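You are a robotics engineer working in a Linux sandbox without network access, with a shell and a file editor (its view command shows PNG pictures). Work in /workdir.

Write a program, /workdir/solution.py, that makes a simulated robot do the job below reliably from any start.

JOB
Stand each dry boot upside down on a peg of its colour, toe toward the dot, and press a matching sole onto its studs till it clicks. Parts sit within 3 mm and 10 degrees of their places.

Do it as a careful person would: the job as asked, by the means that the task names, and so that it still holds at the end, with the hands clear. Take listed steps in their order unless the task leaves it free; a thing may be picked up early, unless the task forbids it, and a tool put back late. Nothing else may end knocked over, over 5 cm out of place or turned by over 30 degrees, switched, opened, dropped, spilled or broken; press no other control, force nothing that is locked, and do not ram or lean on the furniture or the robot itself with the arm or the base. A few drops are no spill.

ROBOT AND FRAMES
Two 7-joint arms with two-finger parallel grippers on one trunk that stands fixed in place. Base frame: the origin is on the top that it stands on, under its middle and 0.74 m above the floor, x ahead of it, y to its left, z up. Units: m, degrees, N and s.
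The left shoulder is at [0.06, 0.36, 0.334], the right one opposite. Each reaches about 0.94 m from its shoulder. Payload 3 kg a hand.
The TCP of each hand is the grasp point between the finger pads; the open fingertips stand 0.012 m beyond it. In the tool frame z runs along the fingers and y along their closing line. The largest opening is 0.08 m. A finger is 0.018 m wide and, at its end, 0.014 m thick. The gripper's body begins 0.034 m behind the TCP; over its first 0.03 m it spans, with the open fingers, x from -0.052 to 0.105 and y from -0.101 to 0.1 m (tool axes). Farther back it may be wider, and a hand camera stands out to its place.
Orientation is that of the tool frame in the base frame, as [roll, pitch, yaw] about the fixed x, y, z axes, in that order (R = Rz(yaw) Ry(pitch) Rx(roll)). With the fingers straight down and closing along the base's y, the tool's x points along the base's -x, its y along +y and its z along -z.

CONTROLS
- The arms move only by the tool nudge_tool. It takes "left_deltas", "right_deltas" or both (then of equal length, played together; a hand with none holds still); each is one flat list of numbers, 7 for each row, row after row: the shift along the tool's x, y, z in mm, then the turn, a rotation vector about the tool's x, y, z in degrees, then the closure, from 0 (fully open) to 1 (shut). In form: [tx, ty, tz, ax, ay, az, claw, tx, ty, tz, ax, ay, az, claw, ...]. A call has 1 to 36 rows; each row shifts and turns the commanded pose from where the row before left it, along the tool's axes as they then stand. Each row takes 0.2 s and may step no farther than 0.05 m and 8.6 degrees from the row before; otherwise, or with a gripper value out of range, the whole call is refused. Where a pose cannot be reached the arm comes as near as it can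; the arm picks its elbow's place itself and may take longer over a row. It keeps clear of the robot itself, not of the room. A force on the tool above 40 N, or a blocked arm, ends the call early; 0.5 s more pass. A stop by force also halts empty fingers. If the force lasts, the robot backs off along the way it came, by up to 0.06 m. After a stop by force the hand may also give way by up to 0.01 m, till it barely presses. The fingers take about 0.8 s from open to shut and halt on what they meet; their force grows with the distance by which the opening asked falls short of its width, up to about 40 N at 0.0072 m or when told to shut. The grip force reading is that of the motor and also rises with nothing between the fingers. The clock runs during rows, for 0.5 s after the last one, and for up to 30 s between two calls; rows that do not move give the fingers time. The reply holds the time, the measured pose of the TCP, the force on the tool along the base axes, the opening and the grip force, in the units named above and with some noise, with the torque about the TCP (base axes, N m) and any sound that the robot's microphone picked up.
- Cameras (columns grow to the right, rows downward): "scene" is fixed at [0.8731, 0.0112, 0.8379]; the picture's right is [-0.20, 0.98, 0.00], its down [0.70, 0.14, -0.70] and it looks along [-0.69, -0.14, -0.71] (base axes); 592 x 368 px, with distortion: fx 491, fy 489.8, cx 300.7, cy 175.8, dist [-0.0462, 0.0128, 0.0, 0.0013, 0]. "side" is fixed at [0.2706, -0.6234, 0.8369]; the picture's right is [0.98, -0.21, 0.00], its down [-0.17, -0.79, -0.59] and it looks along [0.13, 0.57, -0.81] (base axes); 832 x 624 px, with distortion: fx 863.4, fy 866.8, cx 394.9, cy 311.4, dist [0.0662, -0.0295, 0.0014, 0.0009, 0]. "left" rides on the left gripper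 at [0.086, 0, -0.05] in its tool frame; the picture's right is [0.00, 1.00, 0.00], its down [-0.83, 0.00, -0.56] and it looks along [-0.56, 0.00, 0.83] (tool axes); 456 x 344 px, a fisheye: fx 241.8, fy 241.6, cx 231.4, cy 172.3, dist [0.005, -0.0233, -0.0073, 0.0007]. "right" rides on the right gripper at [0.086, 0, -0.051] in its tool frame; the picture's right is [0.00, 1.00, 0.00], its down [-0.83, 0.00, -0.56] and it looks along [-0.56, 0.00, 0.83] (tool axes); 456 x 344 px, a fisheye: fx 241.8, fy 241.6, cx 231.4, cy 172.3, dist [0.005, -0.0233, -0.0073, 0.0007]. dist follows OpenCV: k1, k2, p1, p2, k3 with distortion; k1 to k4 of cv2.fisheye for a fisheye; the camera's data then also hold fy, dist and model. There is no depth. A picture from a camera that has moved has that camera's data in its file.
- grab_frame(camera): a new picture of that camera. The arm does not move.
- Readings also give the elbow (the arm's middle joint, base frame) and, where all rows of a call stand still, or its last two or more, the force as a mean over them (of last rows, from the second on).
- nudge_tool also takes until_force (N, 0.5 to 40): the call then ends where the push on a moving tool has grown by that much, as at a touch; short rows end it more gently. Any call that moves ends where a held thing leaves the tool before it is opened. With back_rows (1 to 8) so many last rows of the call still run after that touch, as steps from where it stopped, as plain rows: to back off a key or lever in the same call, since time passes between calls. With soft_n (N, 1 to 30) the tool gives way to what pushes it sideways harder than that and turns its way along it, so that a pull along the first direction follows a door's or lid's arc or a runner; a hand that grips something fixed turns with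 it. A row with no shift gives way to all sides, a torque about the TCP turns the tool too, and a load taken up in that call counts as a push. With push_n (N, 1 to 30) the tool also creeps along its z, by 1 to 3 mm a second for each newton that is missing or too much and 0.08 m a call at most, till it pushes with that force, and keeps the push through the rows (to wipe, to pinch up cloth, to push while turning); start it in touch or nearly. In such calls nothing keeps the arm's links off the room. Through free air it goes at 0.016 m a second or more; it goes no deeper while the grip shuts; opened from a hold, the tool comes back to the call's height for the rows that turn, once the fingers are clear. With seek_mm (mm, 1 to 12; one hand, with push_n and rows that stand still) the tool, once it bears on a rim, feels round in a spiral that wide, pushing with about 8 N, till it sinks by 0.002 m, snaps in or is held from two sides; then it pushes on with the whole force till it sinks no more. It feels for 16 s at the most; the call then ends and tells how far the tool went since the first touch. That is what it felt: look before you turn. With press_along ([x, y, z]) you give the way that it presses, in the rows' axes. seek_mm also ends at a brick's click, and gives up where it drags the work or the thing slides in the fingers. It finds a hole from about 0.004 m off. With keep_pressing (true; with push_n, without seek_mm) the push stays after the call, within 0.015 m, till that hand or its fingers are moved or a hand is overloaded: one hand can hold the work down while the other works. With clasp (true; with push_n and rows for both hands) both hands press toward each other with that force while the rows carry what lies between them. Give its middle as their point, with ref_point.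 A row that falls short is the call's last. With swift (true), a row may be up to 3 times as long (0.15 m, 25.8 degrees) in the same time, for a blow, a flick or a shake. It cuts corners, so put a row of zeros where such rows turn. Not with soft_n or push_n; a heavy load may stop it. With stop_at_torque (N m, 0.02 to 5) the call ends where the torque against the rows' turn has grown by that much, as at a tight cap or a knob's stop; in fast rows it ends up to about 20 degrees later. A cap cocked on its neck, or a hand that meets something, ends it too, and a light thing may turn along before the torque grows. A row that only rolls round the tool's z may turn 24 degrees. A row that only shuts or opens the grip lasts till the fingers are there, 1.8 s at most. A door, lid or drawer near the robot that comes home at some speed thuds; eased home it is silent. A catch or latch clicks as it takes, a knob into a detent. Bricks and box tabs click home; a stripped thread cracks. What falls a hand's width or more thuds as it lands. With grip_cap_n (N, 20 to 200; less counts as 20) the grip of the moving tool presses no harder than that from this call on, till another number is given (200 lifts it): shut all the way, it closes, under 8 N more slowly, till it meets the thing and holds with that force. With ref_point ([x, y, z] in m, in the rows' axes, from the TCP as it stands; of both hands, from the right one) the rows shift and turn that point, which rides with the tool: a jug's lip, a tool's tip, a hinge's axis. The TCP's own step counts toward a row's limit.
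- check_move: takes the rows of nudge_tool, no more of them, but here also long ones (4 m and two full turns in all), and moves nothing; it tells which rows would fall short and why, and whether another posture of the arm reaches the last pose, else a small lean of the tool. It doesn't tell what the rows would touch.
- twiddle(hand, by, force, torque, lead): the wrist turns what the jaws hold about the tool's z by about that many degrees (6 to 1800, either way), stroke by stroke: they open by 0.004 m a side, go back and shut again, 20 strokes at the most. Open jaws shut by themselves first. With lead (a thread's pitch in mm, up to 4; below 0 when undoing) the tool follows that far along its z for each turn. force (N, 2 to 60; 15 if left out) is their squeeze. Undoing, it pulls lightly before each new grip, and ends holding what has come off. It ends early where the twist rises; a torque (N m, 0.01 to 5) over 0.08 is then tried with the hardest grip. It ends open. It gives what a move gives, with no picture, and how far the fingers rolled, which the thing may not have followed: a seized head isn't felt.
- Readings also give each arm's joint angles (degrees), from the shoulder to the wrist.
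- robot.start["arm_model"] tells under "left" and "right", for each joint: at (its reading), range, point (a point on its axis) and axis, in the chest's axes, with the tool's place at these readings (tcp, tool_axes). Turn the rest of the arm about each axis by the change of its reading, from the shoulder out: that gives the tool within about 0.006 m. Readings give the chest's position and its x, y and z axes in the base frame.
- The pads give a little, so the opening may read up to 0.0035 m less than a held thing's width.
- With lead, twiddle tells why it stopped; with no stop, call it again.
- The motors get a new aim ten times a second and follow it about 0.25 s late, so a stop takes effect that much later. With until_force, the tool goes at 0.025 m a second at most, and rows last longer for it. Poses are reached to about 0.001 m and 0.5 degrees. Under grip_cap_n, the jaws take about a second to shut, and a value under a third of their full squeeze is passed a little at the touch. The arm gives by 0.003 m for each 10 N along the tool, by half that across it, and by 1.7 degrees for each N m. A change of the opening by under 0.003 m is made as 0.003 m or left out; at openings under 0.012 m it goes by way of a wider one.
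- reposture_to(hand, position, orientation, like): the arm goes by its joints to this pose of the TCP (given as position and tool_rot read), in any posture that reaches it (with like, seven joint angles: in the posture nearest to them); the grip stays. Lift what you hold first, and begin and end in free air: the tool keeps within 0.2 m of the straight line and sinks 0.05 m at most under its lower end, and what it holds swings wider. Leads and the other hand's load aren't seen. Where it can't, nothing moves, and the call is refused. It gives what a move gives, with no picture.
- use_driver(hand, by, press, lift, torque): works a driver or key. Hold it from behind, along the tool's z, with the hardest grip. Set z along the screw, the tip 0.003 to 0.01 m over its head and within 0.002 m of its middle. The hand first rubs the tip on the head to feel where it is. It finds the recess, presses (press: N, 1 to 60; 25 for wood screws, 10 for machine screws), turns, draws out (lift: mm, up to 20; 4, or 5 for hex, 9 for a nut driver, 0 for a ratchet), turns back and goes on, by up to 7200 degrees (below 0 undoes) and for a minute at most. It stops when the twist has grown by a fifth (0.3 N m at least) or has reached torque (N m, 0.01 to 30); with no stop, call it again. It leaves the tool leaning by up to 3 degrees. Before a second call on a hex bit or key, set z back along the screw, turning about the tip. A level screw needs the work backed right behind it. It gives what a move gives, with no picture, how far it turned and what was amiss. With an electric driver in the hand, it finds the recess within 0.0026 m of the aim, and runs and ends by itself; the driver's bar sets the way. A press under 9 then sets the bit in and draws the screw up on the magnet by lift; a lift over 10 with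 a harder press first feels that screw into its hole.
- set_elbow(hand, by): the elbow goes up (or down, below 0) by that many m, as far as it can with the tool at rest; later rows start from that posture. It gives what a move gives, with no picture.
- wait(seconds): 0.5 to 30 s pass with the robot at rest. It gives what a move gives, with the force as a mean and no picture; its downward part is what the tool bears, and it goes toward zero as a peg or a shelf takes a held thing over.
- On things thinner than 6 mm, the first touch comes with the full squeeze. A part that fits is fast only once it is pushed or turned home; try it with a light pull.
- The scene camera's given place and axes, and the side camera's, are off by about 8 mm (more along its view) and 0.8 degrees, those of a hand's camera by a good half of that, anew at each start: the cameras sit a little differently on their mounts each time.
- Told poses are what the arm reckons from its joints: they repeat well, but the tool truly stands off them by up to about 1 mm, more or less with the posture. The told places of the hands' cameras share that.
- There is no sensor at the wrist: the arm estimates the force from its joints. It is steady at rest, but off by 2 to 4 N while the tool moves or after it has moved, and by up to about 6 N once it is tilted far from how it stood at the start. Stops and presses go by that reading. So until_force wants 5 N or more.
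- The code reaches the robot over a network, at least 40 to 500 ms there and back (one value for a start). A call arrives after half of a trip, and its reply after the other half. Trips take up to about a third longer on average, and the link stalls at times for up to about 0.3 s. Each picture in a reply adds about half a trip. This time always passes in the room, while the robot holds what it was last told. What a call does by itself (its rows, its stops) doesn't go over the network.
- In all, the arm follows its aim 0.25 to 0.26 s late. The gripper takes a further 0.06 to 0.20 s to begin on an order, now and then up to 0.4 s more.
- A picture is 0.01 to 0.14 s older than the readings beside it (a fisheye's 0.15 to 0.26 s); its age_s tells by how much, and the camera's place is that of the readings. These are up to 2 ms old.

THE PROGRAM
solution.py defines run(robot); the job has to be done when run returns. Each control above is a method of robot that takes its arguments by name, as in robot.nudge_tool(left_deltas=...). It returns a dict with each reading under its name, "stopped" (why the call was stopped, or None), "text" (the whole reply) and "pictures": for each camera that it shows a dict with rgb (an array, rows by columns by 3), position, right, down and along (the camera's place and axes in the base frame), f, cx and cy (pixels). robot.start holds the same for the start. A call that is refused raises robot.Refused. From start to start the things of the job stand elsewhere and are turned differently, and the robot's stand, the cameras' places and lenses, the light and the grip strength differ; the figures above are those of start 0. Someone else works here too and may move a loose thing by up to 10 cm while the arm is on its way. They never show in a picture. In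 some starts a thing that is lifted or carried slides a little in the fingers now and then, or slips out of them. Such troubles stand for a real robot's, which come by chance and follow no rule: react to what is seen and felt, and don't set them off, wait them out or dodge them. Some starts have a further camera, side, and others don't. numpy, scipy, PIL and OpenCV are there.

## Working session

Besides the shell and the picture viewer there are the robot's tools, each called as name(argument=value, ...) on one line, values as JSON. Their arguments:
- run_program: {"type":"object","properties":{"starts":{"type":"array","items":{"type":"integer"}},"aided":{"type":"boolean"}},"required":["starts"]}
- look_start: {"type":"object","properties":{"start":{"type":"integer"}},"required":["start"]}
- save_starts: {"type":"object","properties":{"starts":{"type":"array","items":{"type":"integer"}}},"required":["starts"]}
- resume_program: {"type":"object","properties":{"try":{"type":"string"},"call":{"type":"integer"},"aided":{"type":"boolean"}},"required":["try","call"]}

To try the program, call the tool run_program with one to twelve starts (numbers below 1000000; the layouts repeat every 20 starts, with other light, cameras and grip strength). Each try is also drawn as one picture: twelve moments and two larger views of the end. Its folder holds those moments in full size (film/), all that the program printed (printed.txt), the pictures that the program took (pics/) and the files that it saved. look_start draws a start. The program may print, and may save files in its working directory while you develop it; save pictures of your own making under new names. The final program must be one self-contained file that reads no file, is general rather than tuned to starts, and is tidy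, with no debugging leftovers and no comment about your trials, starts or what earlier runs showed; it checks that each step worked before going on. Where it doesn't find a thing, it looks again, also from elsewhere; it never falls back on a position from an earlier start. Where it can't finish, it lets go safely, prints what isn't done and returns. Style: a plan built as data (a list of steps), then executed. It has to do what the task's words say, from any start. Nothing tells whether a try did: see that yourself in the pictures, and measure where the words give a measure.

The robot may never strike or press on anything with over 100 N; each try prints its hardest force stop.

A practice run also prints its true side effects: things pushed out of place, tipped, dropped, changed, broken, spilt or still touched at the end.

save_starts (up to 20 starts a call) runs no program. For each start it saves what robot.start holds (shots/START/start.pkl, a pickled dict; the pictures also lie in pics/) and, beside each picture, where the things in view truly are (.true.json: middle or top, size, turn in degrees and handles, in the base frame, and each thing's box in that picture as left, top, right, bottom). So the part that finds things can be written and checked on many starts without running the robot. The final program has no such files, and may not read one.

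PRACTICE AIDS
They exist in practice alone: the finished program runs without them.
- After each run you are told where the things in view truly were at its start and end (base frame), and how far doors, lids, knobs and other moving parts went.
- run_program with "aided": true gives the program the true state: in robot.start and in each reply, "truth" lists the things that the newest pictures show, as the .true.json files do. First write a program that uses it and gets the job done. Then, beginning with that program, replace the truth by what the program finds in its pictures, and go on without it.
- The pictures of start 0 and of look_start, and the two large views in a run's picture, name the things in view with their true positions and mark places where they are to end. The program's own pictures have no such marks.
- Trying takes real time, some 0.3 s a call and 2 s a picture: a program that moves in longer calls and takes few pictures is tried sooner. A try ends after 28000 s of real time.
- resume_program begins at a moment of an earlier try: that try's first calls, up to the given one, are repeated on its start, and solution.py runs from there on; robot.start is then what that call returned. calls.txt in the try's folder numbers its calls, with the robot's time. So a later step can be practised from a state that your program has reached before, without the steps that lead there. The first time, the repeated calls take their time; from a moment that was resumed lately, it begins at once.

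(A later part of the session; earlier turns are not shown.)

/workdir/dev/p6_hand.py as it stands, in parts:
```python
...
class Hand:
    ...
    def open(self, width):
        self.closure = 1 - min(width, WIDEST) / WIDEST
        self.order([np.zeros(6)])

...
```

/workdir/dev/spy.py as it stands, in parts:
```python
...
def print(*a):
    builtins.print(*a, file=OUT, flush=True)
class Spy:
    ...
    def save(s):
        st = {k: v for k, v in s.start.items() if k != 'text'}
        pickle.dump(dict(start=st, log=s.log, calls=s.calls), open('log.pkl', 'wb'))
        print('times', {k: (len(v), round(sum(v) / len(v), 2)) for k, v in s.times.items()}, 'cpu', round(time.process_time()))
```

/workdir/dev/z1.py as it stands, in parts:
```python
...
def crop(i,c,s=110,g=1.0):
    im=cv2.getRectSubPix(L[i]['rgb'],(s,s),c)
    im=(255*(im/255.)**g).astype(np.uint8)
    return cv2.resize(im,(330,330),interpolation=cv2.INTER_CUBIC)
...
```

run_program(starts=[1065,1043,1108,1150,1261,1283,1304,1326,1351,1374,1396,1417], aided=true)

```text
start 1065: the program ran to its end; ended at 919 s after 610 calls; force stops 0; side effects: none; picture: runs/023_start1065/film.png
truly, at the start (base frame, m): dry blue boot middle [0.322, -0.204, 0.02], turned 17.0 degrees; dry blue boot middle [0.416, 0.138, 0.02], turned -120.0 degrees; dry pink boot middle [0.418, -0.136, 0.018], turned 66.0 degrees; dry pink boot middle [0.328, 0.203, 0.018], turned 107.0 degrees; large black sole middle [0.431, 0.278, 0.006], turned -159.0 degrees; large black sole middle [0.42, -0.017, 0.015], turned 76.0 degrees; small brown sole middle [0.516, 0.139, 0.006], turned 162.0 degrees; small brown sole middle [0.485, -0.057, 0.011], turned 40.0 degrees; small work board middle [0.375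, 0.0, 0.005], turned 90.0 degrees; peg block middle [0.327, 0.0, 0.04], turned 90.0 degrees
truly, at the end (base frame, m): dry blue boot middle [0.324, -0.015, 0.072], turned 90.0 degrees; dry blue boot middle [0.324, -0.058, 0.072], turned 90.0 degrees; dry pink boot middle [0.322, 0.03, 0.068], turned 91.0 degrees; dry pink boot middle [0.322, 0.073, 0.068], turned 90.0 degrees; large black sole middle [0.326, -0.015, 0.095], turned 90.0 degrees; large black sole middle [0.326, -0.058, 0.095], turned 89.0 degrees; small brown sole middle [0.324, 0.074, 0.086], turned 90.0 degrees; small brown sole middle [0.324, 0.029, 0.086], turned 90.0 degrees; clay doughnut middle [0.21, -0.58, 0.009], turned -90.0 degrees; charm tin middle [0.2, -0.67, 0.01], turned 80.0 degrees

start 1043: the program ran to its end; ended at 1102 s after 610 calls; force stops 0; side effects: none; picture: runs/023_start1043/film.png
truly, at the start (base frame, m): dry blue boot middle [0.222, -0.154, 0.02], turned 17.0 degrees; dry blue boot middle [0.316, 0.188, 0.02], turned -120.0 degrees; dry pink boot middle [0.318, -0.086, 0.018], turned 66.0 degrees; dry pink boot middle [0.228, 0.253, 0.018], turned 106.0 degrees; large black sole middle [0.112, -0.011, 0.006], turned 113.0 degrees; large black sole middle [0.109, 0.097, 0.006], turned -45.0 degrees; small brown sole middle [0.278, 0.356, 0.006], turned 80.0 degrees; small brown sole middle [0.331, 0.093, 0.015], turned -152.0 degrees
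truly, at the end (base frame, m): dry blue boot middle [0.222, -0.015, 0.072], turned 89.0 degrees; dry blue boot middle [0.223, 0.029, 0.072], turned 90.0 degrees; dry pink boot middle [0.221, 0.117, 0.068], turned 90.0 degrees; dry pink boot middle [0.222, 0.073, 0.068], turned 91.0 degrees; large black sole middle [0.223, -0.015, 0.096], turned 90.0 degrees; large black sole middle [0.225, 0.029, 0.095], turned 90.0 degrees; small brown sole middle [0.223, 0.118, 0.086], turned 90.0 degrees; small brown sole middle [0.223, 0.073, 0.086], turned 91.0 degrees

start 1108: the program ran to its end; ended at 991 s after 534 calls; force stops 0; side effects: none; picture: runs/023_start1108/film.png
truly, at the start (base frame, m): dry blue boot middle [0.272, -0.204, 0.02], turned 17.0 degrees; dry blue boot middle [0.366, 0.138, 0.02], turned -120.0 degrees; dry pink boot middle [0.368, -0.136, 0.018], turned 66.0 degrees; dry pink boot middle [0.278, 0.203, 0.018], turned 106.0 degrees; large black sole middle [0.171, 0.157, 0.006], turned -152.0 degrees; large black sole middle [0.46, -0.167, 0.006], turned -160.0 degrees; small brown sole middle [0.362, 0.299, 0.006], turned 36.0 degrees; small brown sole middle [0.457, -0.004, 0.006], turned 107.0 degrees; small work board middle [0.325, 0.0, 0.005], turned 90.0 degrees; peg block middle [0.277, 0.0, 0.04], turned 90.0 degrees
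truly, at the end (base frame, m): dry blue boot middle [0.273, -0.066, 0.072], turned 91.0 degrees; dry blue boot middle [0.273, -0.021, 0.072], turned 92.0 degrees; dry pink boot middle [0.271, 0.022, 0.068], turned 90.0 degrees; dry pink boot middle [0.271, 0.066, 0.068], turned 89.0 degrees; large black sole middle [0.274, -0.021, 0.095], turned 90.0 degrees; large black sole middle [0.274, -0.065, 0.095], turned 90.0 degrees; small brown sole middle [0.273, 0.065, 0.086], turned 90.0 degrees; small brown sole middle [0.273, 0.022, 0.086], turned 90.0 degrees

start 1150: the program ran to its end; ended at 1292 s after 738 calls; force stops 0; side effects: none; picture: runs/023_start1150/film.png
truly, at the start (base frame, m): dry blue boot middle [0.172, -0.154, 0.02], turned 17.0 degrees; dry blue boot middle [0.266, 0.188, 0.02], turned -120.0 degrees; dry pink boot middle [0.268, -0.086, 0.018], turned 66.0 degrees; dry pink boot middle [0.178, 0.253, 0.018], turned 106.0 degrees; large black sole middle [0.283, -0.019, 0.015], turned 80.0 degrees; large black sole middle [0.192, -0.275, 0.006], turned -169.0 degrees; small brown sole middle [0.091, 0.151, 0.006], turned 9.0 degrees; small brown sole middle [0.27, 0.09, 0.015], turned 38.0 degrees; small work board middle [0.225, 0.05, 0.005], turned 90.0 degrees
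truly, at the end (base frame, m): dry blue boot middle [0.173, -0.016, 0.072], turned 90.0 degrees; dry blue boot middle [0.173, 0.028, 0.072], turned 88.0 degrees; dry pink boot middle [0.171, 0.073, 0.068], turned 90.0 degrees; dry pink boot middle [0.171, 0.117, 0.068], turned 90.0 degrees; large black sole middle [0.175, -0.016, 0.095], turned 90.0 degrees; large black sole middle [0.175, 0.027, 0.095], turned 89.0 degrees; small brown sole middle [0.173, 0.073, 0.086], turned 90.0 degrees; small brown sole middle [0.173, 0.117, 0.086], turned 90.0 degrees

start 1261: the program ran to its end; ended at 1354 s after 742 calls; force stops 0; side effects: none; picture: runs/023_start1261/film.png
truly, at the start (base frame, m): dry blue boot middle [0.322, -0.254, 0.02], turned 17.0 degrees; dry blue boot middle [0.416, 0.088, 0.02], turned -120.0 degrees; dry pink boot middle [0.418, -0.186, 0.018], turned 66.0 degrees; dry pink boot middle [0.328, 0.153, 0.018], turned 107.0 degrees; large black sole middle [0.415, -0.067, 0.015], turned 148.0 degrees; large black sole middle [0.266, -0.184, 0.012], turned 47.0 degrees; small brown sole middle [0.216, -0.063, 0.006], turned 69.0 degrees; small brown sole middle [0.199, -0.316, 0.006], turned -83.0 degrees; small work board middle [0.375, -0.05, 0.005], turned 90.0 degrees; peg block middle [0.327, -0.05, 0.04], turned 90.0 degrees
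truly, at the end (base frame, m): dry blue boot middle [0.322, -0.116, 0.072], turned 90.0 degrees; dry blue boot middle [0.322, -0.072, 0.072], turned 91.0 degrees; dry pink boot middle [0.32, 0.016, 0.068], turned 90.0 degrees; dry pink boot middle [0.321, -0.028, 0.068], turned 90.0 degrees; large black sole middle [0.324, -0.072, 0.095], turned 90.0 degrees; large black sole middle [0.323, -0.117, 0.095], turned 91.0 degrees; small brown sole middle [0.322, -0.028, 0.086], turned 90.0 degrees; small brown sole middle [0.322, 0.015, 0.086], turned 90.0 degrees; clay doughnut middle [0.21, -0.63, 0.009], turned -90.0 degrees

start 1283: the program ran to its end; ended at 1141 s after 621 calls; force stops 1, the hardest at 45 N; side effects: none; picture: runs/023_start1283/film.png
truly, at the start (base frame, m): dry blue boot middle [0.222, -0.154, 0.02], turned 17.0 degrees; dry blue boot middle [0.316, 0.188, 0.02], turned -120.0 degrees; dry pink boot middle [0.318, -0.086, 0.018], turned 66.0 degrees; dry pink boot middle [0.228, 0.253, 0.018], turned 106.0 degrees; large black sole middle [0.112, -0.011, 0.006], turned 113.0 degrees; large black sole middle [0.109, 0.097, 0.006], turned -45.0 degrees; small brown sole middle [0.278, 0.356, 0.006], turned 80.0 degrees; small brown sole middle [0.331, 0.093, 0.015], turned -152.0 degrees
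truly, at the end (base frame, m): dry blue boot middle [0.223, -0.016, 0.072], turned 89.0 degrees; dry blue boot middle [0.223, 0.028, 0.072], turned 90.0 degrees; dry pink boot middle [0.222, 0.116, 0.068], turned 90.0 degrees; dry pink boot middle [0.221, 0.072, 0.068], turned 89.0 degrees; large black sole middle [0.225, -0.016, 0.095], turned 90.0 degrees; large black sole middle [0.225, 0.029, 0.095], turned 90.0 degrees; small brown sole middle [0.223, 0.117, 0.086], turned 90.0 degrees; small brown sole middle [0.223, 0.072, 0.086], turned 89.0 degrees

start 1304: the program ran to its end; ended at 949 s after 536 calls; force stops 0; side effects: none; picture: runs/023_start1304/film.png
truly, at the start (base frame, m): dry blue boot middle [0.222, -0.154, 0.02], turned 17.0 degrees; dry blue boot middle [0.316, 0.188, 0.02], turned -120.0 degrees; dry pink boot middle [0.318, -0.086, 0.018], turned 66.0 degrees; dry pink boot middle [0.228, 0.253, 0.018], turned 106.0 degrees; large black sole middle [0.345, 0.107, 0.015], turned 29.0 degrees; large black sole middle [0.414, -0.212, 0.006], turned -37.0 degrees; small brown sole middle [0.371, 0.007, 0.015], turned 8.0 degrees; small brown sole middle [0.276, -0.243, 0.006], turned 132.0 degrees
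truly, at the end (base frame, m): dry blue boot middle [0.223, -0.016, 0.072], turned 90.0 degrees; dry blue boot middle [0.223, 0.029, 0.072], turned 91.0 degrees; dry pink boot middle [0.222, 0.073, 0.068], turned 91.0 degrees; dry pink boot middle [0.222, 0.117, 0.068], turned 91.0 degrees; large black sole middle [0.224, -0.016, 0.095], turned 90.0 degrees; large black sole middle [0.225, 0.029, 0.095], turned 90.0 degrees; small brown sole middle [0.223, 0.073, 0.086], turned 90.0 degrees; small brown sole middle [0.223, 0.117, 0.086], turned 90.0 degrees

start 1326: the program ran to its end; ended at 858 s after 569 calls; force stops 0; side effects: none; picture: runs/023_start1326/film.png
truly, at the start (base frame, m): dry blue boot middle [0.322, -0.154, 0.02], turned 17.0 degrees; dry blue boot middle [0.416, 0.188, 0.02], turned -120.0 degrees; dry pink boot middle [0.418, -0.086, 0.018], turned 66.0 degrees; dry pink boot middle [0.328, 0.253, 0.018], turned 106.0 degrees; large black sole middle [0.33, 0.344, 0.006], turned 127.0 degrees; large black sole middle [0.204, -0.063, 0.006], turned -122.0 degrees; small brown sole middle [0.389, 0.404, 0.006], turned -31.0 degrees; small brown sole middle [0.413, 0.028, 0.015], turned 130.0 degrees; small work board middle [0.375, 0.05, 0.005], turned 90.0 degrees; peg block middle [0.327, 0.05, 0.04], turned 90.0 degrees
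truly, at the end (base frame, m): dry blue boot middle [0.323, -0.018, 0.072], turned 90.0 degrees; dry blue boot middle [0.323, 0.026, 0.072], turned 91.0 degrees; dry pink boot middle [0.321, 0.07, 0.068], turned 90.0 degrees; dry pink boot middle [0.321, 0.114, 0.068], turned 90.0 degrees; large black sole middle [0.325, -0.019, 0.095], turned 90.0 degrees; large black sole middle [0.324, 0.026, 0.095], turned 90.0 degrees; small brown sole middle [0.322, 0.114, 0.086], turned 90.0 degrees; small brown sole middle [0.322, 0.07, 0.086], turned 90.0 degrees; clay doughnut middle [0.21, -0.53, 0.009], turned -90.0 degrees; charm tin middle [0.2, -0.62, 0.01], turned 80.0 degrees

start 1351: the program ran to its end; ended at 964 s after 605 calls; force stops 0; side effects: none; picture: runs/023_start1351/film.png
truly, at the start (base frame, m): dry blue boot middle [0.272, -0.154, 0.02], turned 17.0 degrees; dry blue boot middle [0.366, 0.188, 0.02], turned -120.0 degrees; dry pink boot middle [0.368, -0.086, 0.018], turned 66.0 degrees; dry pink boot middle [0.278, 0.253, 0.018], turned 107.0 degrees; large black sole middle [0.31, 0.369, 0.006], turned -99.0 degrees; large black sole middle [0.431, -0.189, 0.012], turned -150.0 degrees; small brown sole middle [0.236, 0.175, 0.015], turned 16.0 degrees; small brown sole middle [0.387, 0.007, 0.015], turned 21.0 degrees; small work board middle [0.325, 0.05, 0.005], turned 90.0 degrees; peg block middle [0.277, 0.05, 0.04], turned 90.0 degrees
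truly, at the end (base frame, m): dry blue boot middle [0.273, -0.016, 0.072], turned 90.0 degrees; dry blue boot middle [0.273, 0.028, 0.072], turned 90.0 degrees; dry pink boot middle [0.271, 0.117, 0.068], turned 90.0 degrees; dry pink boot middle [0.271, 0.072, 0.068], turned 90.0 degrees; large black sole middle [0.274, 0.028, 0.095], turned 90.0 degrees; large black sole middle [0.275, -0.016, 0.095], turned 90.0 degrees; small brown sole middle [0.273, 0.073, 0.086], turned 90.0 degrees; small brown sole middle [0.272, 0.117, 0.087], turned 90.0 degrees; clay doughnut middle [0.16, -0.53, 0.009], turned -90.0 degrees

start 1374: the program ran to its end; ended at 801 s after 539 calls; force stops 0; side effects: none; picture: runs/023_start1374/film.png
truly, at the start (base frame, m): dry blue boot middle [0.222, -0.204, 0.02], turned 17.0 degrees; dry blue boot middle [0.316, 0.138, 0.02], turned -120.0 degrees; dry pink boot middle [0.318, -0.136, 0.018], turned 66.0 degrees; dry pink boot middle [0.228, 0.203, 0.018], turned 107.0 degrees; large black sole middle [0.397, 0.057, 0.006], turned -105.0 degrees; large black sole middle [0.381, -0.097, 0.012], turned -43.0 degrees; small brown sole middle [0.413, 0.125, 0.006], turned -170.0 degrees; small brown sole middle [0.112, -0.163, 0.006], turned 106.0 degrees
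truly, at the end (base frame, m): dry blue boot middle [0.223, -0.066, 0.072], turned 90.0 degrees; dry blue boot middle [0.222, -0.022, 0.072], turned 90.0 degrees; dry pink boot middle [0.221, 0.022, 0.068], turned 91.0 degrees; dry pink boot middle [0.221, 0.066, 0.068], turned 91.0 degrees; large black sole middle [0.223, -0.021, 0.096], turned 90.0 degrees; large black sole middle [0.225, -0.066, 0.095], turned 90.0 degrees; small brown sole middle [0.223, 0.022, 0.086], turned 90.0 degrees; small brown sole middle [0.222, 0.067, 0.086], turned 90.0 degrees

start 1396: the program ran to its end; ended at 1131 s after 645 calls; force stops 0; side effects: none; picture: runs/023_start1396/film.png
truly, at the start (base frame, m): dry blue boot middle [0.222, -0.154, 0.02], turned 17.0 degrees; dry blue boot middle [0.316, 0.188, 0.02], turned -120.0 degrees; dry pink boot middle [0.318, -0.086, 0.018], turned 66.0 degrees; dry pink boot middle [0.228, 0.253, 0.018], turned 107.0 degrees; large black sole middle [0.1, 0.235, 0.006], turned 124.0 degrees; large black sole middle [0.415, 0.021, 0.006], turned 110.0 degrees; small brown sole middle [0.39, 0.169, 0.01], turned -138.0 degrees; small brown sole middle [0.148, 0.038, 0.006], turned 102.0 degrees
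truly, at the end (base frame, m): dry blue boot middle [0.22, 0.028, 0.072], turned 91.0 degrees; dry blue boot middle [0.219, -0.017, 0.072], turned 90.0 degrees; dry pink boot middle [0.218, 0.072, 0.068], turned 91.0 degrees; dry pink boot middle [0.218, 0.116, 0.068], turned 92.0 degrees; large black sole middle [0.222, 0.028, 0.095], turned 90.0 degrees; large black sole middle [0.221, -0.017, 0.095], turned 90.0 degrees; small brown sole middle [0.22, 0.116, 0.086], turned 90.0 degrees; small brown sole middle [0.22, 0.072, 0.086], turned 90.0 degrees

start 1417: the program ran to its end; ended at 1031 s after 604 calls; force stops 0; side effects: none; picture: runs/023_start1417/film.png
truly, at the start (base frame, m): dry blue boot middle [0.222, -0.204, 0.02], turned 17.0 degrees; dry blue boot middle [0.316, 0.138, 0.02], turned -120.0 degrees; dry pink boot middle [0.318, -0.136, 0.018], turned 66.0 degrees; dry pink boot middle [0.228, 0.203, 0.018], turned 106.0 degrees; large black sole middle [0.405, 0.036, 0.006], turned 144.0 degrees; large black sole middle [0.324, -0.053, 0.015], turned -131.0 degrees; small brown sole middle [0.358, 0.247, 0.015], turned -163.0 degrees; small brown sole middle [0.12, -0.174, 0.006], turned 142.0 degrees; small work board middle [0.275, 0.0, 0.005], turned 90.0 degrees; peg block middle [0.227, 0.0, 0.04], turned 90.0 degrees
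truly, at the end (base frame, m): dry blue boot middle [0.223, -0.066, 0.072], turned 90.0 degrees; dry blue boot middle [0.223, -0.022, 0.072], turned 88.0 degrees; dry pink boot middle [0.221, 0.022, 0.068], turned 90.0 degrees; dry pink boot middle [0.221, 0.066, 0.068], turned 91.0 degrees; large black sole middle [0.224, -0.067, 0.095], turned 90.0 degrees; large black sole middle [0.225, -0.022, 0.095], turned 88.0 degrees; small brown sole middle [0.223, 0.067, 0.086], turned 90.0 degrees; small brown sole middle [0.223, 0.022, 0.086], turned 90.0 degrees
```

```bash
cd /workdir; for r in runs/023_start*; do echo "== $r"; grep -E "^[a-z]|   @|SEEK|BOOT PUSH|SLID|not at" $r/trace.txt | grep -v "^times" | cut -c1-170; done
```

```text
== runs/023_start1043
stand pink boot 1 on its peg: the pink boot does not lie as it did
   @ 214.2 call 106 nudge_tool stopped in row 12 (right hand): the force on the tool changed by as much as was asked; the commanded pose now lies on the row's line, as fa
   @refused left [ 64  27   0 123 -30  27  92] [  54   -1  -13  159  111   41 -153] [0.324 0.052 0.139]
  428 52 BOOT PUSH {} [-0.332  0.63  -0.594] [0.2, -3.6, 7.3]
  520 65 SLID 0.82 [ 2.5 -0.1  2.8  0.2 -3.8 -0.1]
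all done
== runs/023_start1065
  182 31 SLID 0.81 [-0.   2.7  0.2  2.8  0.4 -0.3]
  229 36 BOOT PUSH {} [-0.4  0.3  5.5] [-0.6, 5.1, 2.5]
  246 36 BOOT PUSH {'seek_mm': 4} [ 0.5  8.1 -2.5] [-3.0, -0.5, 10.5]
  417 62 SLID 0.73 [ 6.5 -0.2  2.2 -0.7 -8.  -0.2]
stand blue boot 1 on its peg: the blue boot has slid in the right hand
  505 76 SLID 0.62 [-0.   2.   1.3  2.6 -0.4  0.1]
  554 82 BOOT PUSH {} [0.5 0.2 6.3] [1.0, 1.4, 0.8]
   @ 560.7 call 357 nudge_tool stopped in row 8 (left hand): it sank and bears again, or is held from two sides; the commanded pose is now the measured one None
  561 82 BOOT PUSH {'seek_mm': 4} [-0.   2.5 -1.1] [0.9, 3.8, 0.5]
  600 89 SLID 0.87 [-0.   0.2  0.3  1.1  1.1 -0.2]
   @ 733.4 call 475 nudge_tool stopped in row 8 (right hand): it sank and bears again, or is held from two sides; the commanded pose is now the measured one None
  733 105 SEEK [-2.1 -1.3  0.7] [0.4, -0.3, 1.6]
all done
== runs/023_start1108
  248 35 not at pink boot [0.274 0.205 0.016] []
  470 59 BOOT PUSH {} [ 1.5  0.8 15.3] [5.9, 0.1, 6.5]
   @ 472.9 call 245 nudge_tool stopped in row 8 (right hand): it sank and bears again, or is held from two sides; the commanded pose is now the measured one None
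  473 59 BOOT PUSH {'seek_mm': 4} [ 1.6  0.4 -1.2] [2.0, 1.6, -0.2]
  528 67 SLID 0.67 [-0.   3.1 -0.4  0.5 -0.5  0.1]
all done
== runs/023_start1150
  184 31 SLID 0.86 [ 3.4  0.1  1.  -1.6 -5.6 -0.1]
  194 31 BOOT PUSH {} [ 0.4  0.5 23.5] [1.1, -2.3, 7.5]
   @ 198.9 call 115 nudge_tool stopped in row 8 (right hand): it sank and bears again, or is held from two sides; the commanded pose is now the measured one None
  199 31 BOOT PUSH {'seek_mm': 4} [-1.1 -0.1  2.1] [-1.0, -1.0, -0.9]
   @refused left [ 62  17   2 140 -43  18  96] [  62  -11  -19  162  106   35 -145] [0.315 0.052 0.18 ]
  352 48 BOOT PUSH {} [-0.12   0.083  0.556] [-0.8, -2.6, 9.0]
stand blue boot 1 on its peg: the blue boot does not lie as it did
   @ 417.1 call 236 nudge_tool stopped in row 7 (left hand): the held thing left the tool; the commanded pose is now the measured one None
stand blue boot 1 on its peg: the blue boot slipped out of the left hand
  428 58 not at blue boot [ 0.176 -0.175  0.014] []
  507 64 not at blue boot [0.263 0.189 0.022] []
   @refused right [ 33  -2  16 148 130  29  99] [ 69 -12  -7 157  -3  35  65] [ 0.24  -0.015  0.182]
   @refused right [ 58 -14   8 158   2 -10  76] [ 87  22   0 130   0  31  -3] [0.091 0.159 0.078]
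   @refused right [ 69   4   7 144  -1  10  38] [ 87  22   0 130   0  31  -3] [0.091 0.159 0.078]
   @refused right [ 76  14   5 137  -2  21  18] [ 87  22   0 130   0  31  -3] [0.091 0.159 0.078]
   @refused right [ 79  18   4 133  -3  26   8] [ 87  22   0 130   0  31  -3] [0.091 0.159 0.078]
   @refused right [ 80  20   6 132  -4  29   5] [ 87  22   0 130   0  31  -3] [0.091 0.159 0.078]
a view was left out: no clear way for the right arm
  1248 139 SLID 0.95 [ 6.1  0.1  0.5 -0.5  0.1  0.4]
all done
== runs/023_start1261
  189 31 BOOT PUSH {} [0.3 0.  5. ] [0.6, 0.6, 2.4]
   @ 194.6 call 120 nudge_tool stopped in row 8 (left hand): it sank and bears again, or is held from two sides; the commanded pose is now the measured one None
  195 31 BOOT PUSH {'seek_mm': 4} [-0.6  1.3 -0.5] [-0.9, 4.0, 2.7]
  482 70 BOOT PUSH {} [-0.3  0.4  4.6] [1.6, 0.6, 2.5]
   @ 488.9 call 312 nudge_tool stopped in row 8 (left hand): it sank and bears again, or is held from two sides; the commanded pose is now the measured one None
  489 70 BOOT PUSH {'seek_mm': 4} [ 0.2  1.2 -1.1] [-0.1, 0.5, 2.3]
  530 78 SLID 0.91 [-0.1 -0.3  0.   0.2 -1.2  0.4]
  631 84 not at brown sole [ 0.234 -0.255  0.004] []
  709 88 not at brown sole [ 0.234 -0.254  0.004] []
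  786 92 not at brown sole [ 0.238 -0.25   0.004] []
  854 96 not at brown sole [ 0.236 -0.247  0.004] []
  927 100 not at brown sole [ 0.24  -0.239  0.004] []
press a sole onto pink boot 2: the brown sole could not be brought into a good grip
press a sole onto blue boot 2: neither hand gets at the black sole
press a sole onto blue boot 2: neither hand gets at the black sole
  1260 136 SLID 0.86 [ 0.1  0.7  0.4  2.4 -0.9  0.1]
all done
== runs/023_start1283
  300 39 not at pink boot [ 0.318 -0.089  0.02 ] []
  404 52 SLID 0.62 [-0.  -2.5 -1.2 -3.4 -0.5 -0.2]
   @refused right [  1  -1  46 150 129  38  95] [ 68  14  -3 132   1  35  63] [0.289 0.116 0.143]
  854 101 not at brown sole [0.198 0.106 0.018] []
   @ 892.3 call 481 nudge_tool stopped in row 1 (right hand): the force on the tool passed its limit at 45 N (the readings are from after the stop); the commanded pose is
  980 116 SLID 0.71 [ 4.4 -0.2  0.8  0.   0.7  0. ]
  1093 126 SLID 0.65 [-2.   0.  -0.5 -0.2  4.9  0.1]
all done
== runs/023_start1304
  393 48 BOOT PUSH {} [0.3 0.1 5.5] [-0.9, 0.6, 2.8]
   @ 400.2 call 213 nudge_tool stopped in row 8 (right hand): it sank and bears again, or is held from two sides; the commanded pose is now the measured one None
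  400 48 BOOT PUSH {'seek_mm': 4} [ 1.4 -0.1 -1.7] [0.6, 2.6, 2.5]
   @refused right [  -2   14   40  154  150  -17 -156] [ 68  16  -3 132   2  33  63] [0.289 0.116 0.13 ]
   @refused right [  -2   14   40  154  150  -17 -156] [ 33  15  18 143  76   8 -47] [ 0.397 -0.015  0.102]
  809 97 SLID 0.94 [ 1.  -0.1  0.1  0.2 -0.2  0.3]
all done
== runs/023_start1326
stand pink boot 2 on its peg: the pink boot does not lie as it did
  270 44 not at pink boot [ 0.43  -0.16   0.019] []
  446 68 BOOT PUSH {} [ 0.1 -0.2  8.4] [-2.4, -1.1, 2.1]
   @ 451.9 call 282 nudge_tool stopped in row 8 (right hand): it sank and bears again, or is held from two sides; the commanded pose is now the measured one None
  452 68 BOOT PUSH {'seek_mm': 4} [ 0.4 -1.9 -0.7] [-1.3, 0.1, 2.0]
  539 81 BOOT PUSH {} [-0.031 -0.29   0.333] [0.4, 1.2, 0.6]
  583 88 SLID 0.89 [-0.81 -0.06  0.55  0.12  0.28  0.14]
   @refused left [ -28   17   41  150  147  -20 -101] [ 15  14  16 144  75   6 -27] [0.498 0.161 0.106]
all done
== runs/023_start1351
   @refused left [  28   14  -39  154 -149  -17  -50] [ 53   2  -3 150   1  28  49] [0.341 0.028 0.138]
   @refused left [  28   14  -39  154 -149  -17  -50] [ 40   8 -21 152 -74   6   0] [0.447 0.167 0.11 ]
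  920 123 SLID 0.9 [ 1.7  0.   0.4 -0.2  0.3 -0.1]
all done
== runs/023_start1374
  208 35 not at pink boot [0.225 0.203 0.016] []
   @refused left [ 53  -3  -2 150 125  22 104] [ 57  -7  -6 161  -2  26  53] [0.289 0.066 0.142]
  339 53 SLID 0.72 [ 0.   1.5  2.1  2.7  0.3 -0.5]
all done
== runs/023_start1396
  154 25 SLID 0.79 [  0.1 -13.3   5.3 -25.2   0.8  -0.6]
stand pink boot 1 on its peg: the pink boot has slid in the left hand
  482 65 BOOT PUSH {} [-0.1 -0.4 10.5] [0.9, -0.2, 2.7]
  500 65 BOOT PUSH {'seek_mm': 4} [ 2.9 -1.6 -0.5] [-8.2, 5.7, 11.0]
  595 77 BOOT PUSH {} [-0.3  0.1  4.2] [1.7, -0.4, 0.5]
   @ 602.3 call 344 nudge_tool stopped in row 8 (left hand): it sank and bears again, or is held from two sides; the commanded pose is now the measured one None
  602 77 BOOT PUSH {'seek_mm': 4} [-2.   1.3 -0.4] [-0.7, 2.0, 4.0]
  696 87 SLID 0.92 [ 1.9  0.1  0.3  0.   0.9 -0.3]
  761 94 SLID 0.83 [-0.6 -0.1  0.4  0.2 -1.7  0.6]
  1082 123 SLID 0.9 [ 3.1  0.2  0.6 -0.2  8.2 -0.1]
all done
== runs/023_start1417
  928 113 SLID 0.92 [ 0.07  0.22  0.13 -0.09 -0.87  0.89]
all done
```

```bash
cd /workdir; python3 -c "
from PIL import Image
im=Image.open('runs/023_start1065/film.png'); print(im.size)
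a=im.crop((0,600,640,1000)).resize((1280,800),Image.LANCZOS); a.save('pics/v.png')"; grep -n "" runs/023_start1261/trace.txt | sed -n '58,125p' | cut -c1-190
```

```text
(1280, 1000)
58:  514 75 pick 1 0.97 0.86 [-0.14  0.16 -0.06  0.    0.   -0.13]
59:  514 75 turned 0.59
60:  523 76 hold left brown sole 0.9 [-0.2  -0.14 -0.01  0.18 -0.82  0.39]
61:  530 78 hold left brown sole 0.89 [-0.1 -0.2  0.   0.3 -1.1  0.5]
62:  530 78 SLID 0.91 [-0.1 -0.3  0.   0.2 -1.2  0.4]
63:  530 78 marks [0.43 0.29 0.   0.46 0.29 0.11 0.16 0.27] [ 0.94   0.159 -0.407] 0.7
64:  530 78 in place pink boot 0.6 [ 1.3  1.   0.4  1.7 -3.4  0.6]
65:  530 78 studs [-3.5  0.2] [14.7  0.1]
66:  541 78 touch [ 0.361 -0.335  0.057] [0.5, 2.7, 7.6]
67:  546 78 push 25 True [ 1.7 -0.4 -2.4] [2.6, 7.4, 18.0]
68:  555 80 marks [0.55 0.25 0.   0.38 0.23 0.09 0.16 0.3 ] [-0.07  -0.527 -0.161] 0.8
69:  555 80 in place brown sole 0.75 [ 0.9 -0.6  0.3  1.7  3.4 -0.9]
70:  572 82 plan brown sole 0.93 [ 0.2   -0.316  0.004] [0. 0. 1.] None
71:  572 82 bring out None ('left', 264, array([0.035 , 0.0606, 0.    ]))
72:  631 84 not at brown sole [ 0.234 -0.255  0.004] []
73:  652 86 plan brown sole 0.92 [ 0.201 -0.314  0.004] [0. 0. 1.] None
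74:  652 86 bring out None ('left', 264, array([0.035 , 0.0606, 0.    ]))
75:  709 88 not at brown sole [ 0.234 -0.254  0.004] []
76:  730 90 plan brown sole 0.9 [ 0.205 -0.31   0.004] [0. 0. 1.] None
77:  730 90 bring out ('right', 190, 11, 0.02) ('left', 266, array([0.035 , 0.0606, 0.    ]))
78:  786 92 not at brown sole [ 0.238 -0.25   0.004] []
79:  800 94 plan brown sole 0.93 [ 0.204 -0.306  0.004] [0. 0. 1.] None
80:  800 94 bring out ('right', 189, 11, 0.02) ('left', 266, array([0.035 , 0.0606, 0.    ]))
81:  854 96 not at brown sole [ 0.236 -0.247  0.004] []
82:  870 98 plan brown sole 0.91 [ 0.208 -0.299  0.004] [0. 0. 1.] None
83:  870 98 bring out ('right', 196, 11, 0.02) ('left', 268, array([0.035 , 0.0606, 0.    ]))
84:  927 100 not at brown sole [ 0.24  -0.239  0.004] []
85:  943 102 plan brown sole 0.9 [ 0.21  -0.296  0.004] [0. 0. 1.] None
86:  943 102 bring out ('left', 198, 11, 0.02) ('left', 269, array([0.  , 0.07, 0.  ]))
87:press a sole onto pink boot 2: the brown sole could not be brought into a good grip
88:  1002 104 plan brown sole 0.92 [ 0.21  -0.242  0.004] [0. 0. 1.] None
89:  1002 104 bring out ('left', 219, 11, 0.02) None
90:  1017 105 pick 1 0.95 0.88 [ 0.2  -0.49  0.11  0.   -0.   -0.25]
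91:  1017 105 turned 0.56
92:  1029 106 hold left brown sole 0.94 [ 0.22 -0.04  0.09  0.01 -0.92  0.  ]
93:  1041 106 put down brown sole [0.376 0.127 0.024] [-0.237 -0.051  0.006]
94:  1052 108 plan brown sole 0.92 [0.371 0.122 0.013] [0. 0. 1.] ('left', 264, 0, (False, 3))
95:  1063 110 pick 2 0.82 0.89 [-0.03 -0.5   0.04  0.   -0.   -0.65]
96:  1063 110 turned 0.62
97:  1071 111 hold left brown sole 0.94 [-0.07 -0.02  0.08  0.03 -0.61  0.2 ]
98:  1079 113 hold left brown sole 0.91 [ 0.   -0.1   0.02 -0.03 -0.62 -0.07]
99:  1079 113 marks [0.   0.48 0.46 0.   0.32 0.29 0.23 0.18] [ 0.533  0.038 -0.155] 0.6
100:  1079 113 in place pink boot 0.62 [ 0.7  0.7 -0.   2.  -3.2  1.5]
101:  1079 113 studs [-3.2  0.2] [14.7  0.1]
102:  1086 113 touch [ 0.4 -0.5  1.1] [0.1, 1.9, 7.6]
103:  1091 113 push 25 True [ 1.8 -0.2 -1.9] [-0.5, 5.2, 19.4]
104:  1100 115 marks [0.   0.62 0.29 0.   0.32 0.21 0.23 0.18] [ 0.309 -0.748 -0.464] 0.6
105:  1100 115 in place brown sole 0.78 [ 0.5 -0.5  0.5  1.9  2.8 -0.6]
106:  1112 117 plan black sole 0.84 [ 0.415 -0.069  0.013] [0. 0. 1.] None
107:  1112 117 bring out ('right', 227, 34, 0.044) None
108:  1122 118 pick 1 0.66 0.26 [ 0.1   0.57  0.25 -0.   -0.   -0.1 ]
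109:  1122 118 turned 0.6
110:  1131 119 hold right black sole 0.85 [-0.05  0.11  0.39  0.97  0.27 -0.01]
111:  1139 119 put down black sole [ 0.435 -0.158  0.023] [-0.19  -0.635  0.149]
112:  1149 121 plan black sole 0.89 [ 0.43  -0.155  0.013] [0. 0. 1.] ('right', 254, 0, (False, 1))
113:  1159 123 pick 2 0.8 0.44 [-0.14 -0.16  0.39  0.    0.01 -0.31]
114:  1159 123 turned 0.56
115:  1170 124 hold right black sole 0.97 [ 0.28  0.07  0.31 -0.13 -0.38 -0.23]
116:  1176 126 hold right black sole 0.94 [ 0.37  0.06  0.25 -0.15 -0.4  -0.29]
117:  1176 126 marks [0.29 0.   0.2  0.75 0.16 0.   0.21 0.34] [-1.4  0.8  1. ] 0.5
118:  1176 126 in place blue boot 0.57 [ 1.6  0.6  0.6  1.4 -3.7  0.2]
119:  1176 126 studs [-4.4  0.1] [17.2 -0. ]
120:  1187 126 touch [0.6 0.7 1.2] [0.8, 0.8, 6.9]
121:  1191 126 push 25 True [ 2.4  1.5 -1.9] [2.6, -0.6, 18.0]
122:  1201 128 marks [0.25 0.   0.2  0.8  0.07 0.   0.18 0.34] [-0.237 -0.037  0.413] 0.5
123:  1201 128 in place black sole 0.86 [ 0.6  0.3 -0.1  1.4  2.1 -0.4]
124:  1217 130 plan black sole 0.72 [ 0.266 -0.184  0.011] [0.242 0.079 0.967] None
125:  1217 130 bring out None None
```

View /workdir/pics/v.png

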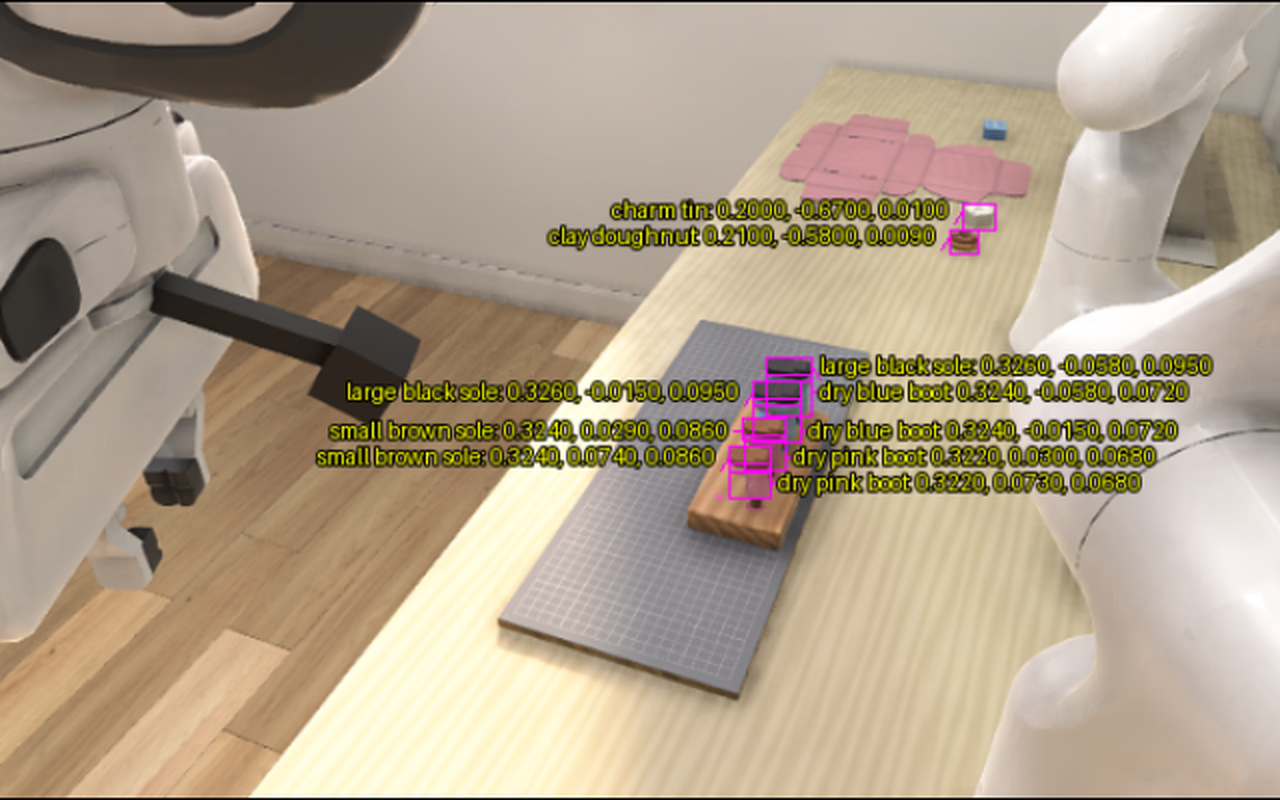

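```bash
cd /workdir; sed -n '124,140p' runs/023_start1261/trace.txt | cut -c1-190; echo; grep -n -B8 -A6 "passed its limit" runs/023_start1283/trace.txt | cut -c1-220; cat dev/t9.py; python3 dev/t9.py 023_start1283 470 484 right
```

```text
  1217 130 plan black sole 0.72 [ 0.266 -0.184  0.011] [0.242 0.079 0.967] None
  1217 130 bring out None None
press a sole onto blue boot 2: neither hand gets at the black sole
  1228 132 plan black sole 0.71 [ 0.266 -0.184  0.011] [0.249 0.058 0.967] None
  1228 132 bring out None None
press a sole onto blue boot 2: neither hand gets at the black sole
  1238 134 plan black sole 0.71 [ 0.266 -0.184  0.011] [0.22  0.13  0.967] None
  1238 134 bring out ('left', 204, 39, 0.044) None
  1250 135 pick 1 0.75 0.56 [ 0.16 -0.06 -0.27  0.99 -0.16  0.48]
  1250 135 turned 0.62
  1260 136 hold left black sole 0.84 [ 0.1  0.7  0.2  1.3 -0.4  0.5]
  1260 136 SLID 0.86 [ 0.1  0.7  0.4  2.4 -0.9  0.1]
  1271 136 put down black sole [0.374 0.123 0.025] [0.516 0.341 0.749]
  1281 138 plan black sole 0.87 [0.374 0.125 0.013] [0. 0. 1.] ('left', 264, 0, (False, 0))
  1294 140 pick 2 0.65 0.4 [-0.05 -0.18  0.01  0.   -0.   -0.11]
  1294 140 turned 0.43
  1304 141 hold left black sole 0.95 [ 0.26 -0.    0.28 -0.49 -0.12 -0.25]

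80-  842 99 touch [0.444 0.893 0.449] [-0.6, 0.5, 7.3]
81-  844 99 push 19 True [ 1.3  0.9 -1.5] [0.7, 0.1, 11.5]
82-  854 101 marks [0.54 0.29 0.   0.45 0.2  0.09 0.14 0.21] [-0.119  0.074 -0.177] -0.1
83-  854 101 in place brown sole 0.8 [ 0.1 -0.2  0.6 -0.8  2.1 -0.3]
84-  854 101 not at brown sole [0.198 0.106 0.018] []
85-  868 103 plan brown sole 0.93 [0.33  0.189 0.013] [0. 0. 1.] ('right', 252, 0, (False, 3))
86-  886 105 pick 2 0.89 0.87 [-0.83 -0.24  0.25  0.    0.01 -0.26]
87-  886 105 turned 0.6
88:   @ 892.3 call 481 nudge_tool stopped in row 1 (right hand): the force on the tool passed its limit at 45 N (the readings are from after the stop); the commanded pose is now the measured one None
89-  896 106 hold right brown sole 0.93 [ 0.36 -0.14  0.03  0.11  0.1   0.28]
90-  903 108 hold right brown sole 0.92 [ 0.27 -0.16  0.07  0.    0.22  0.37]
91-  903 108 marks [0.   0.46 0.59 0.   0.27 0.27 0.32 0.16] [-0.129 -0.13  -0.476] -0.2
92-  903 108 in place pink boot 0.63 [ 0.7  0.1 -0.2 -0.  -2.2  1.8]
93-  903 108 studs [-2.7  0.2] [15.  -0.3]
94-  909 108 touch [0.182 0.64  0.841] [-1.0, -0.2, 5.7]
exec(open('/workdir/dev/data.py').read())
run=sys.argv[1]; a,b=int(sys.argv[2]),int(sys.argv[3])
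D=pickle.load(open(f'/workdir/runs/{run}/log.pkl','rb'))
n=0
for name,kw,r in D['calls']:
    if r is None: continue
    n+=1
    if a<=n<=b and name!='grab_frame':
        h=kw.get('hand') or ('left' if 'left_deltas' in kw else 'right' if 'right_deltas' in kw else sys.argv[4])
        print(n,r['t'],name,h,{k:(np.round(v,2) if k=='press_along' else v) for k,v in kw.items() if k in('push_n','until_force','press_along','seek_mm')},len(kw.get(h+'_deltas',[]))//7,r[h+'_position'],r[h+'_tool_rot'],r[h+'_contact_force'],r[h+'_moment'],r[h+'_opening'],r[h+'_joint angles'],(r['stopped'] or '')[:40])
470 875.7 reposture_to left {} 0 [0.4402, 0.5188, 0.3599] [179.9, 0.1, -160.2] [-0.5, -1.0, 1.8] [0.22, -0.07, -0.08] 0.0296 [-23.8, -25.0, 1.1, 140.2, 0.4, 64.7, -3.2] 
471 877.2 nudge_tool right {} 1 [0.44, -0.5197, 0.3598] [-180.0, 0.0, 159.9] [0.4, -1.1, 0.4] [0.2, -0.13, 0.09] 0.0296 [-22.4, -24.9, -0.4, 140.1, -0.2, 64.9, -2.6] 
472 879.6 reposture_to right {} 0 [0.5888, -0.1908, 0.2547] [-179.7, 0.0, 169.8] [-2.1, -0.7, 0.8] [0.09, -0.43, 0.1] 0.0296 [10.7, 6.4, 7.2, 122.6, -1.4, 51.2, 29.0] 
473 881.9 reposture_to right {} 0 [0.3975, 0.1891, 0.0718] [-179.6, 0.1, 180.0] [-0.4, -2.0, 0.2] [0.22, -0.31, 0.19] 0.0296 [57.4, 37.7, 1.1, 104.8, -1.5, 37.8, 59.4] 
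474 883.2 wait right {} 0 [0.3979, 0.1892, 0.0724] [-179.8, 0.0, -180.0] [0.0, -1.8, 0.5] [0.17, -0.2, 0.17] 0.0296 [57.3, 37.6, 1.2, 104.9, -1.4, 37.7, 59.3] 
476 885.1 reposture_to right {} 0 [0.3293, 0.1893, 0.0624] [180.0, 0.0, 179.9] [1.0, -0.5, 2.4] [0.13, -0.04, -0.05] 0.0296 [65.3, 34.5, -1.4, 112.8, 1.4, 32.7, 63.0] 
477 886.5 wait right {} 0 [0.3299, 0.1892, 0.0621] [-179.9, -0.1, 180.0] [1.4, -0.6, 2.1] [0.11, -0.07, -0.09] 0.0296 [65.1, 34.5, -1.3, 112.7, 1.4, 32.9, 62.9] 
479 889.4 nudge_tool right {'until_force': 12} 3 [0.3291, 0.1891, 0.0351] [-179.9, -0.1, 179.5] [1.3, -0.2, 1.0] [0.27, -0.05, -0.02] 0.0296 [65.2, 37.9, -1.3, 111.9, 1.6, 30.3, 63.4] 
480 891.1 nudge_tool right {'until_force': 12} 4 [0.3289, 0.1889, 0.0226] [179.6, 0.1, 179.5] [-0.7, -0.1, 0.3] [0.06, -0.1, 0.01] 0.0296 [65.1, 39.4, -1.1, 111.7, 1.6, 28.4, 63.3] 
481 892.3 nudge_tool right {} 1 [0.3289, 0.1888, 0.0227] [179.7, 0.1, 179.5] [-0.8, -0.6, 1.4] [0.1, -0.06, 0.01] 0.0196 [65.1, 39.4, -1.2, 111.7, 1.6, 28.5, 63.3] stopped in row 1 (right hand): the force
482 894.4 nudge_tool right {} 6 [0.3289, 0.1886, 0.0826] [179.7, 0.2, 179.4] [-1.0, 0.3, 0.8] [0.07, -0.12, -0.1] 0.0196 [65.3, 31.8, -1.4, 113.7, 1.2, 34.1, 63.6] 
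483 895.8 wait right {} 0 [0.3289, 0.1886, 0.0825] [179.7, 0.2, 179.4] [-1.0, 0.3, 0.7] [0.07, -0.12, -0.08] 0.0196 [65.3, 31.8, -1.4, 113.8, 1.2, 34.1, 63.6] 
```

```bash
cd /workdir; for s in 1065 1261 1304 1326 1396 1043 1108 1150; do echo "== $s"; grep -E "boot down|BOOT PUSH" runs/023_start$s/trace.txt | cut -c1-120; done; sed -n '140,150p' runs/023_start1065/calls.txt | cut -c1-200
```

```text
== 1065
  226 36 boot down [-0.3  0.2 16.3] [0.8, 1.1, 0.2]
  229 36 BOOT PUSH {} [-0.4  0.3  5.5] [-0.6, 5.1, 2.5]
  246 36 BOOT PUSH {'seek_mm': 4} [ 0.5  8.1 -2.5] [-3.0, -0.5, 10.5]
  339 49 boot down [ 0.054  0.112 -0.164] [0.8, 1.0, 2.1]
  468 69 boot down [-0.094 -0.055 -0.306] [0.9, 0.3, -0.1]
  552 82 boot down [ 0.8 -0.1 17.8] [0.4, 1.2, -0.1]
  554 82 BOOT PUSH {} [0.5 0.2 6.3] [1.0, 1.4, 0.8]
  561 82 BOOT PUSH {'seek_mm': 4} [-0.   2.5 -1.1] [0.9, 3.8, 0.5]
== 1261
  186 31 boot down [ 0.6  0.  15.7] [-0.5, 0.4, 1.0]
  189 31 BOOT PUSH {} [0.3 0.  5. ] [0.6, 0.6, 2.4]
  195 31 BOOT PUSH {'seek_mm': 4} [-0.6  1.3 -0.5] [-0.9, 4.0, 2.7]
  301 44 boot down [-0.016 -0.231 -0.599] [1.4, 1.5, 2.7]
  393 57 boot down [ 0.594 -0.216  0.012] [0.8, 1.0, 1.2]
  480 70 boot down [-0.   0.5 16.2] [0.5, -0.3, 0.9]
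  482 70 BOOT PUSH {} [-0.3  0.4  4.6] [1.6, 0.6, 2.5]
  489 70 BOOT PUSH {'seek_mm': 4} [ 0.2  1.2 -1.1] [-0.1, 0.5, 2.3]
== 1304
  220 31 boot down [ 0.4  0.3 -1.2] [1.8, 0.6, 0.3]
  391 48 boot down [ 0.2  0.2 15.3] [0.6, -0.7, 2.6]
  393 48 BOOT PUSH {} [0.3 0.1 5.5] [-0.9, 0.6, 2.8]
  400 48 BOOT PUSH {'seek_mm': 4} [ 1.4 -0.1 -1.7] [0.6, 2.6, 2.5]
  501 60 boot down [ 0.097 -0.02   0.092] [-0.1, 0.9, 2.4]
  606 72 boot down [ 0.04  -0.496 -0.345] [-0.9, 0.6, 2.8]
== 1326
  228 36 boot down [-0.069  0.178 -0.81 ] [-1.3, 0.2, -0.1]
  361 55 boot down [ 0.167  0.433 -0.342] [0.5, -1.0, -0.4]
  444 68 boot down [-0.2  0.1 16.6] [0.5, 0.8, 3.6]
  446 68 BOOT PUSH {} [ 0.1 -0.2  8.4] [-2.4, -1.1, 2.1]
  452 68 BOOT PUSH {'seek_mm': 4} [ 0.4 -1.9 -0.7] [-1.3, 0.1, 2.0]
  537 81 boot down [ 0.1 -0.8 18.7] [-0.7, 1.6, 0.0]
  539 81 BOOT PUSH {} [-0.031 -0.29   0.333] [0.4, 1.2, 0.6]
== 1396
  246 36 boot down [-0.057  0.512 -0.374] [0.4, 0.3, 2.4]
  386 53 boot down [-0.1 -0.4 -1. ] [0.9, 2.2, 3.3]
  480 65 boot down [-0.2 -0.4 19.5] [0.8, 2.2, 3.2]
  482 65 BOOT PUSH {} [-0.1 -0.4 10.5] [0.9, -0.2, 2.7]
  500 65 BOOT PUSH {'seek_mm': 4} [ 2.9 -1.6 -0.5] [-8.2, 5.7, 11.0]
  593 77 boot down [-0.2  0.1 16.9] [1.6, 0.1, 0.7]
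  595 77 BOOT PUSH {} [-0.3  0.1  4.2] [1.7, -0.4, 0.5]
  602 77 BOOT PUSH {'seek_mm': 4} [-2.   1.3 -0.4] [-0.7, 2.0, 4.0]
== 1043
  325 39 boot down [-0.121  0.167 -0.344] [2.0, -1.7, 0.8]
  425 52 boot down [-0.4  0.4 15.4] [0.4, -0.3, -0.4]
  428 52 BOOT PUSH {} [-0.332  0.63  -0.594] [0.2, -3.6, 7.3]
  527 65 boot down [ 0.081 -0.129  0.083] [1.0, -2.1, 2.8]
  638 77 boot down [-0.521  0.274 -0.084] [0.0, 0.5, 0.5]
== 1108
  221 31 boot down [ 0.427 -0.154 -0.262] [-0.3, 0.5, 0.5]
  366 46 boot down [ 0.264 -0.025 -0.579] [0.5, -1.1, 0.3]
  467 59 boot down [ 1.   0.9 16.1] [2.7, 1.3, 0.9]
  470 59 BOOT PUSH {} [ 1.5  0.8 15.3] [5.9, 0.1, 6.5]
  473 59 BOOT PUSH {'seek_mm': 4} [ 1.6  0.4 -1.2] [2.0, 1.6, -0.2]
  579 72 boot down [-0.106  0.845  0.477] [1.4, 0.2, 1.2]
== 1150
  192 31 boot down [ 0.1 -0.  23.9] [1.0, -0.6, 0.6]
  194 31 BOOT PUSH {} [ 0.4  0.5 23.5] [1.1, -2.3, 7.5]
  199 31 BOOT PUSH {'seek_mm': 4} [-1.1 -0.1  2.1] [-1.0, -1.0, -0.9]
  350 48 boot down [-0.   0.2 16.8] [-0.3, -0.4, -0.5]
  352 48 BOOT PUSH {} [-0.12   0.083  0.556] [-0.8, -2.6, 9.0]
  609 74 boot down [-0.364 -0.609  0.976] [0.3, 0.8, 1.2]
  718 87 boot down [ 0.4 -0.1 -1.1] [0.7, 0.4, 0.2]
140 224.3 s nudge_tool
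141 226.4 s nudge_tool
142 228.6 s nudge_tool
143 246.3 s nudge_tool
144 247.3 s nudge_tool
145 249.2 s nudge_tool
146 251.2 s nudge_tool
147 252.4 s wait
148 252.5 s grab_frame
149 253.7 s reposture_to
150 254.8 s wait
```

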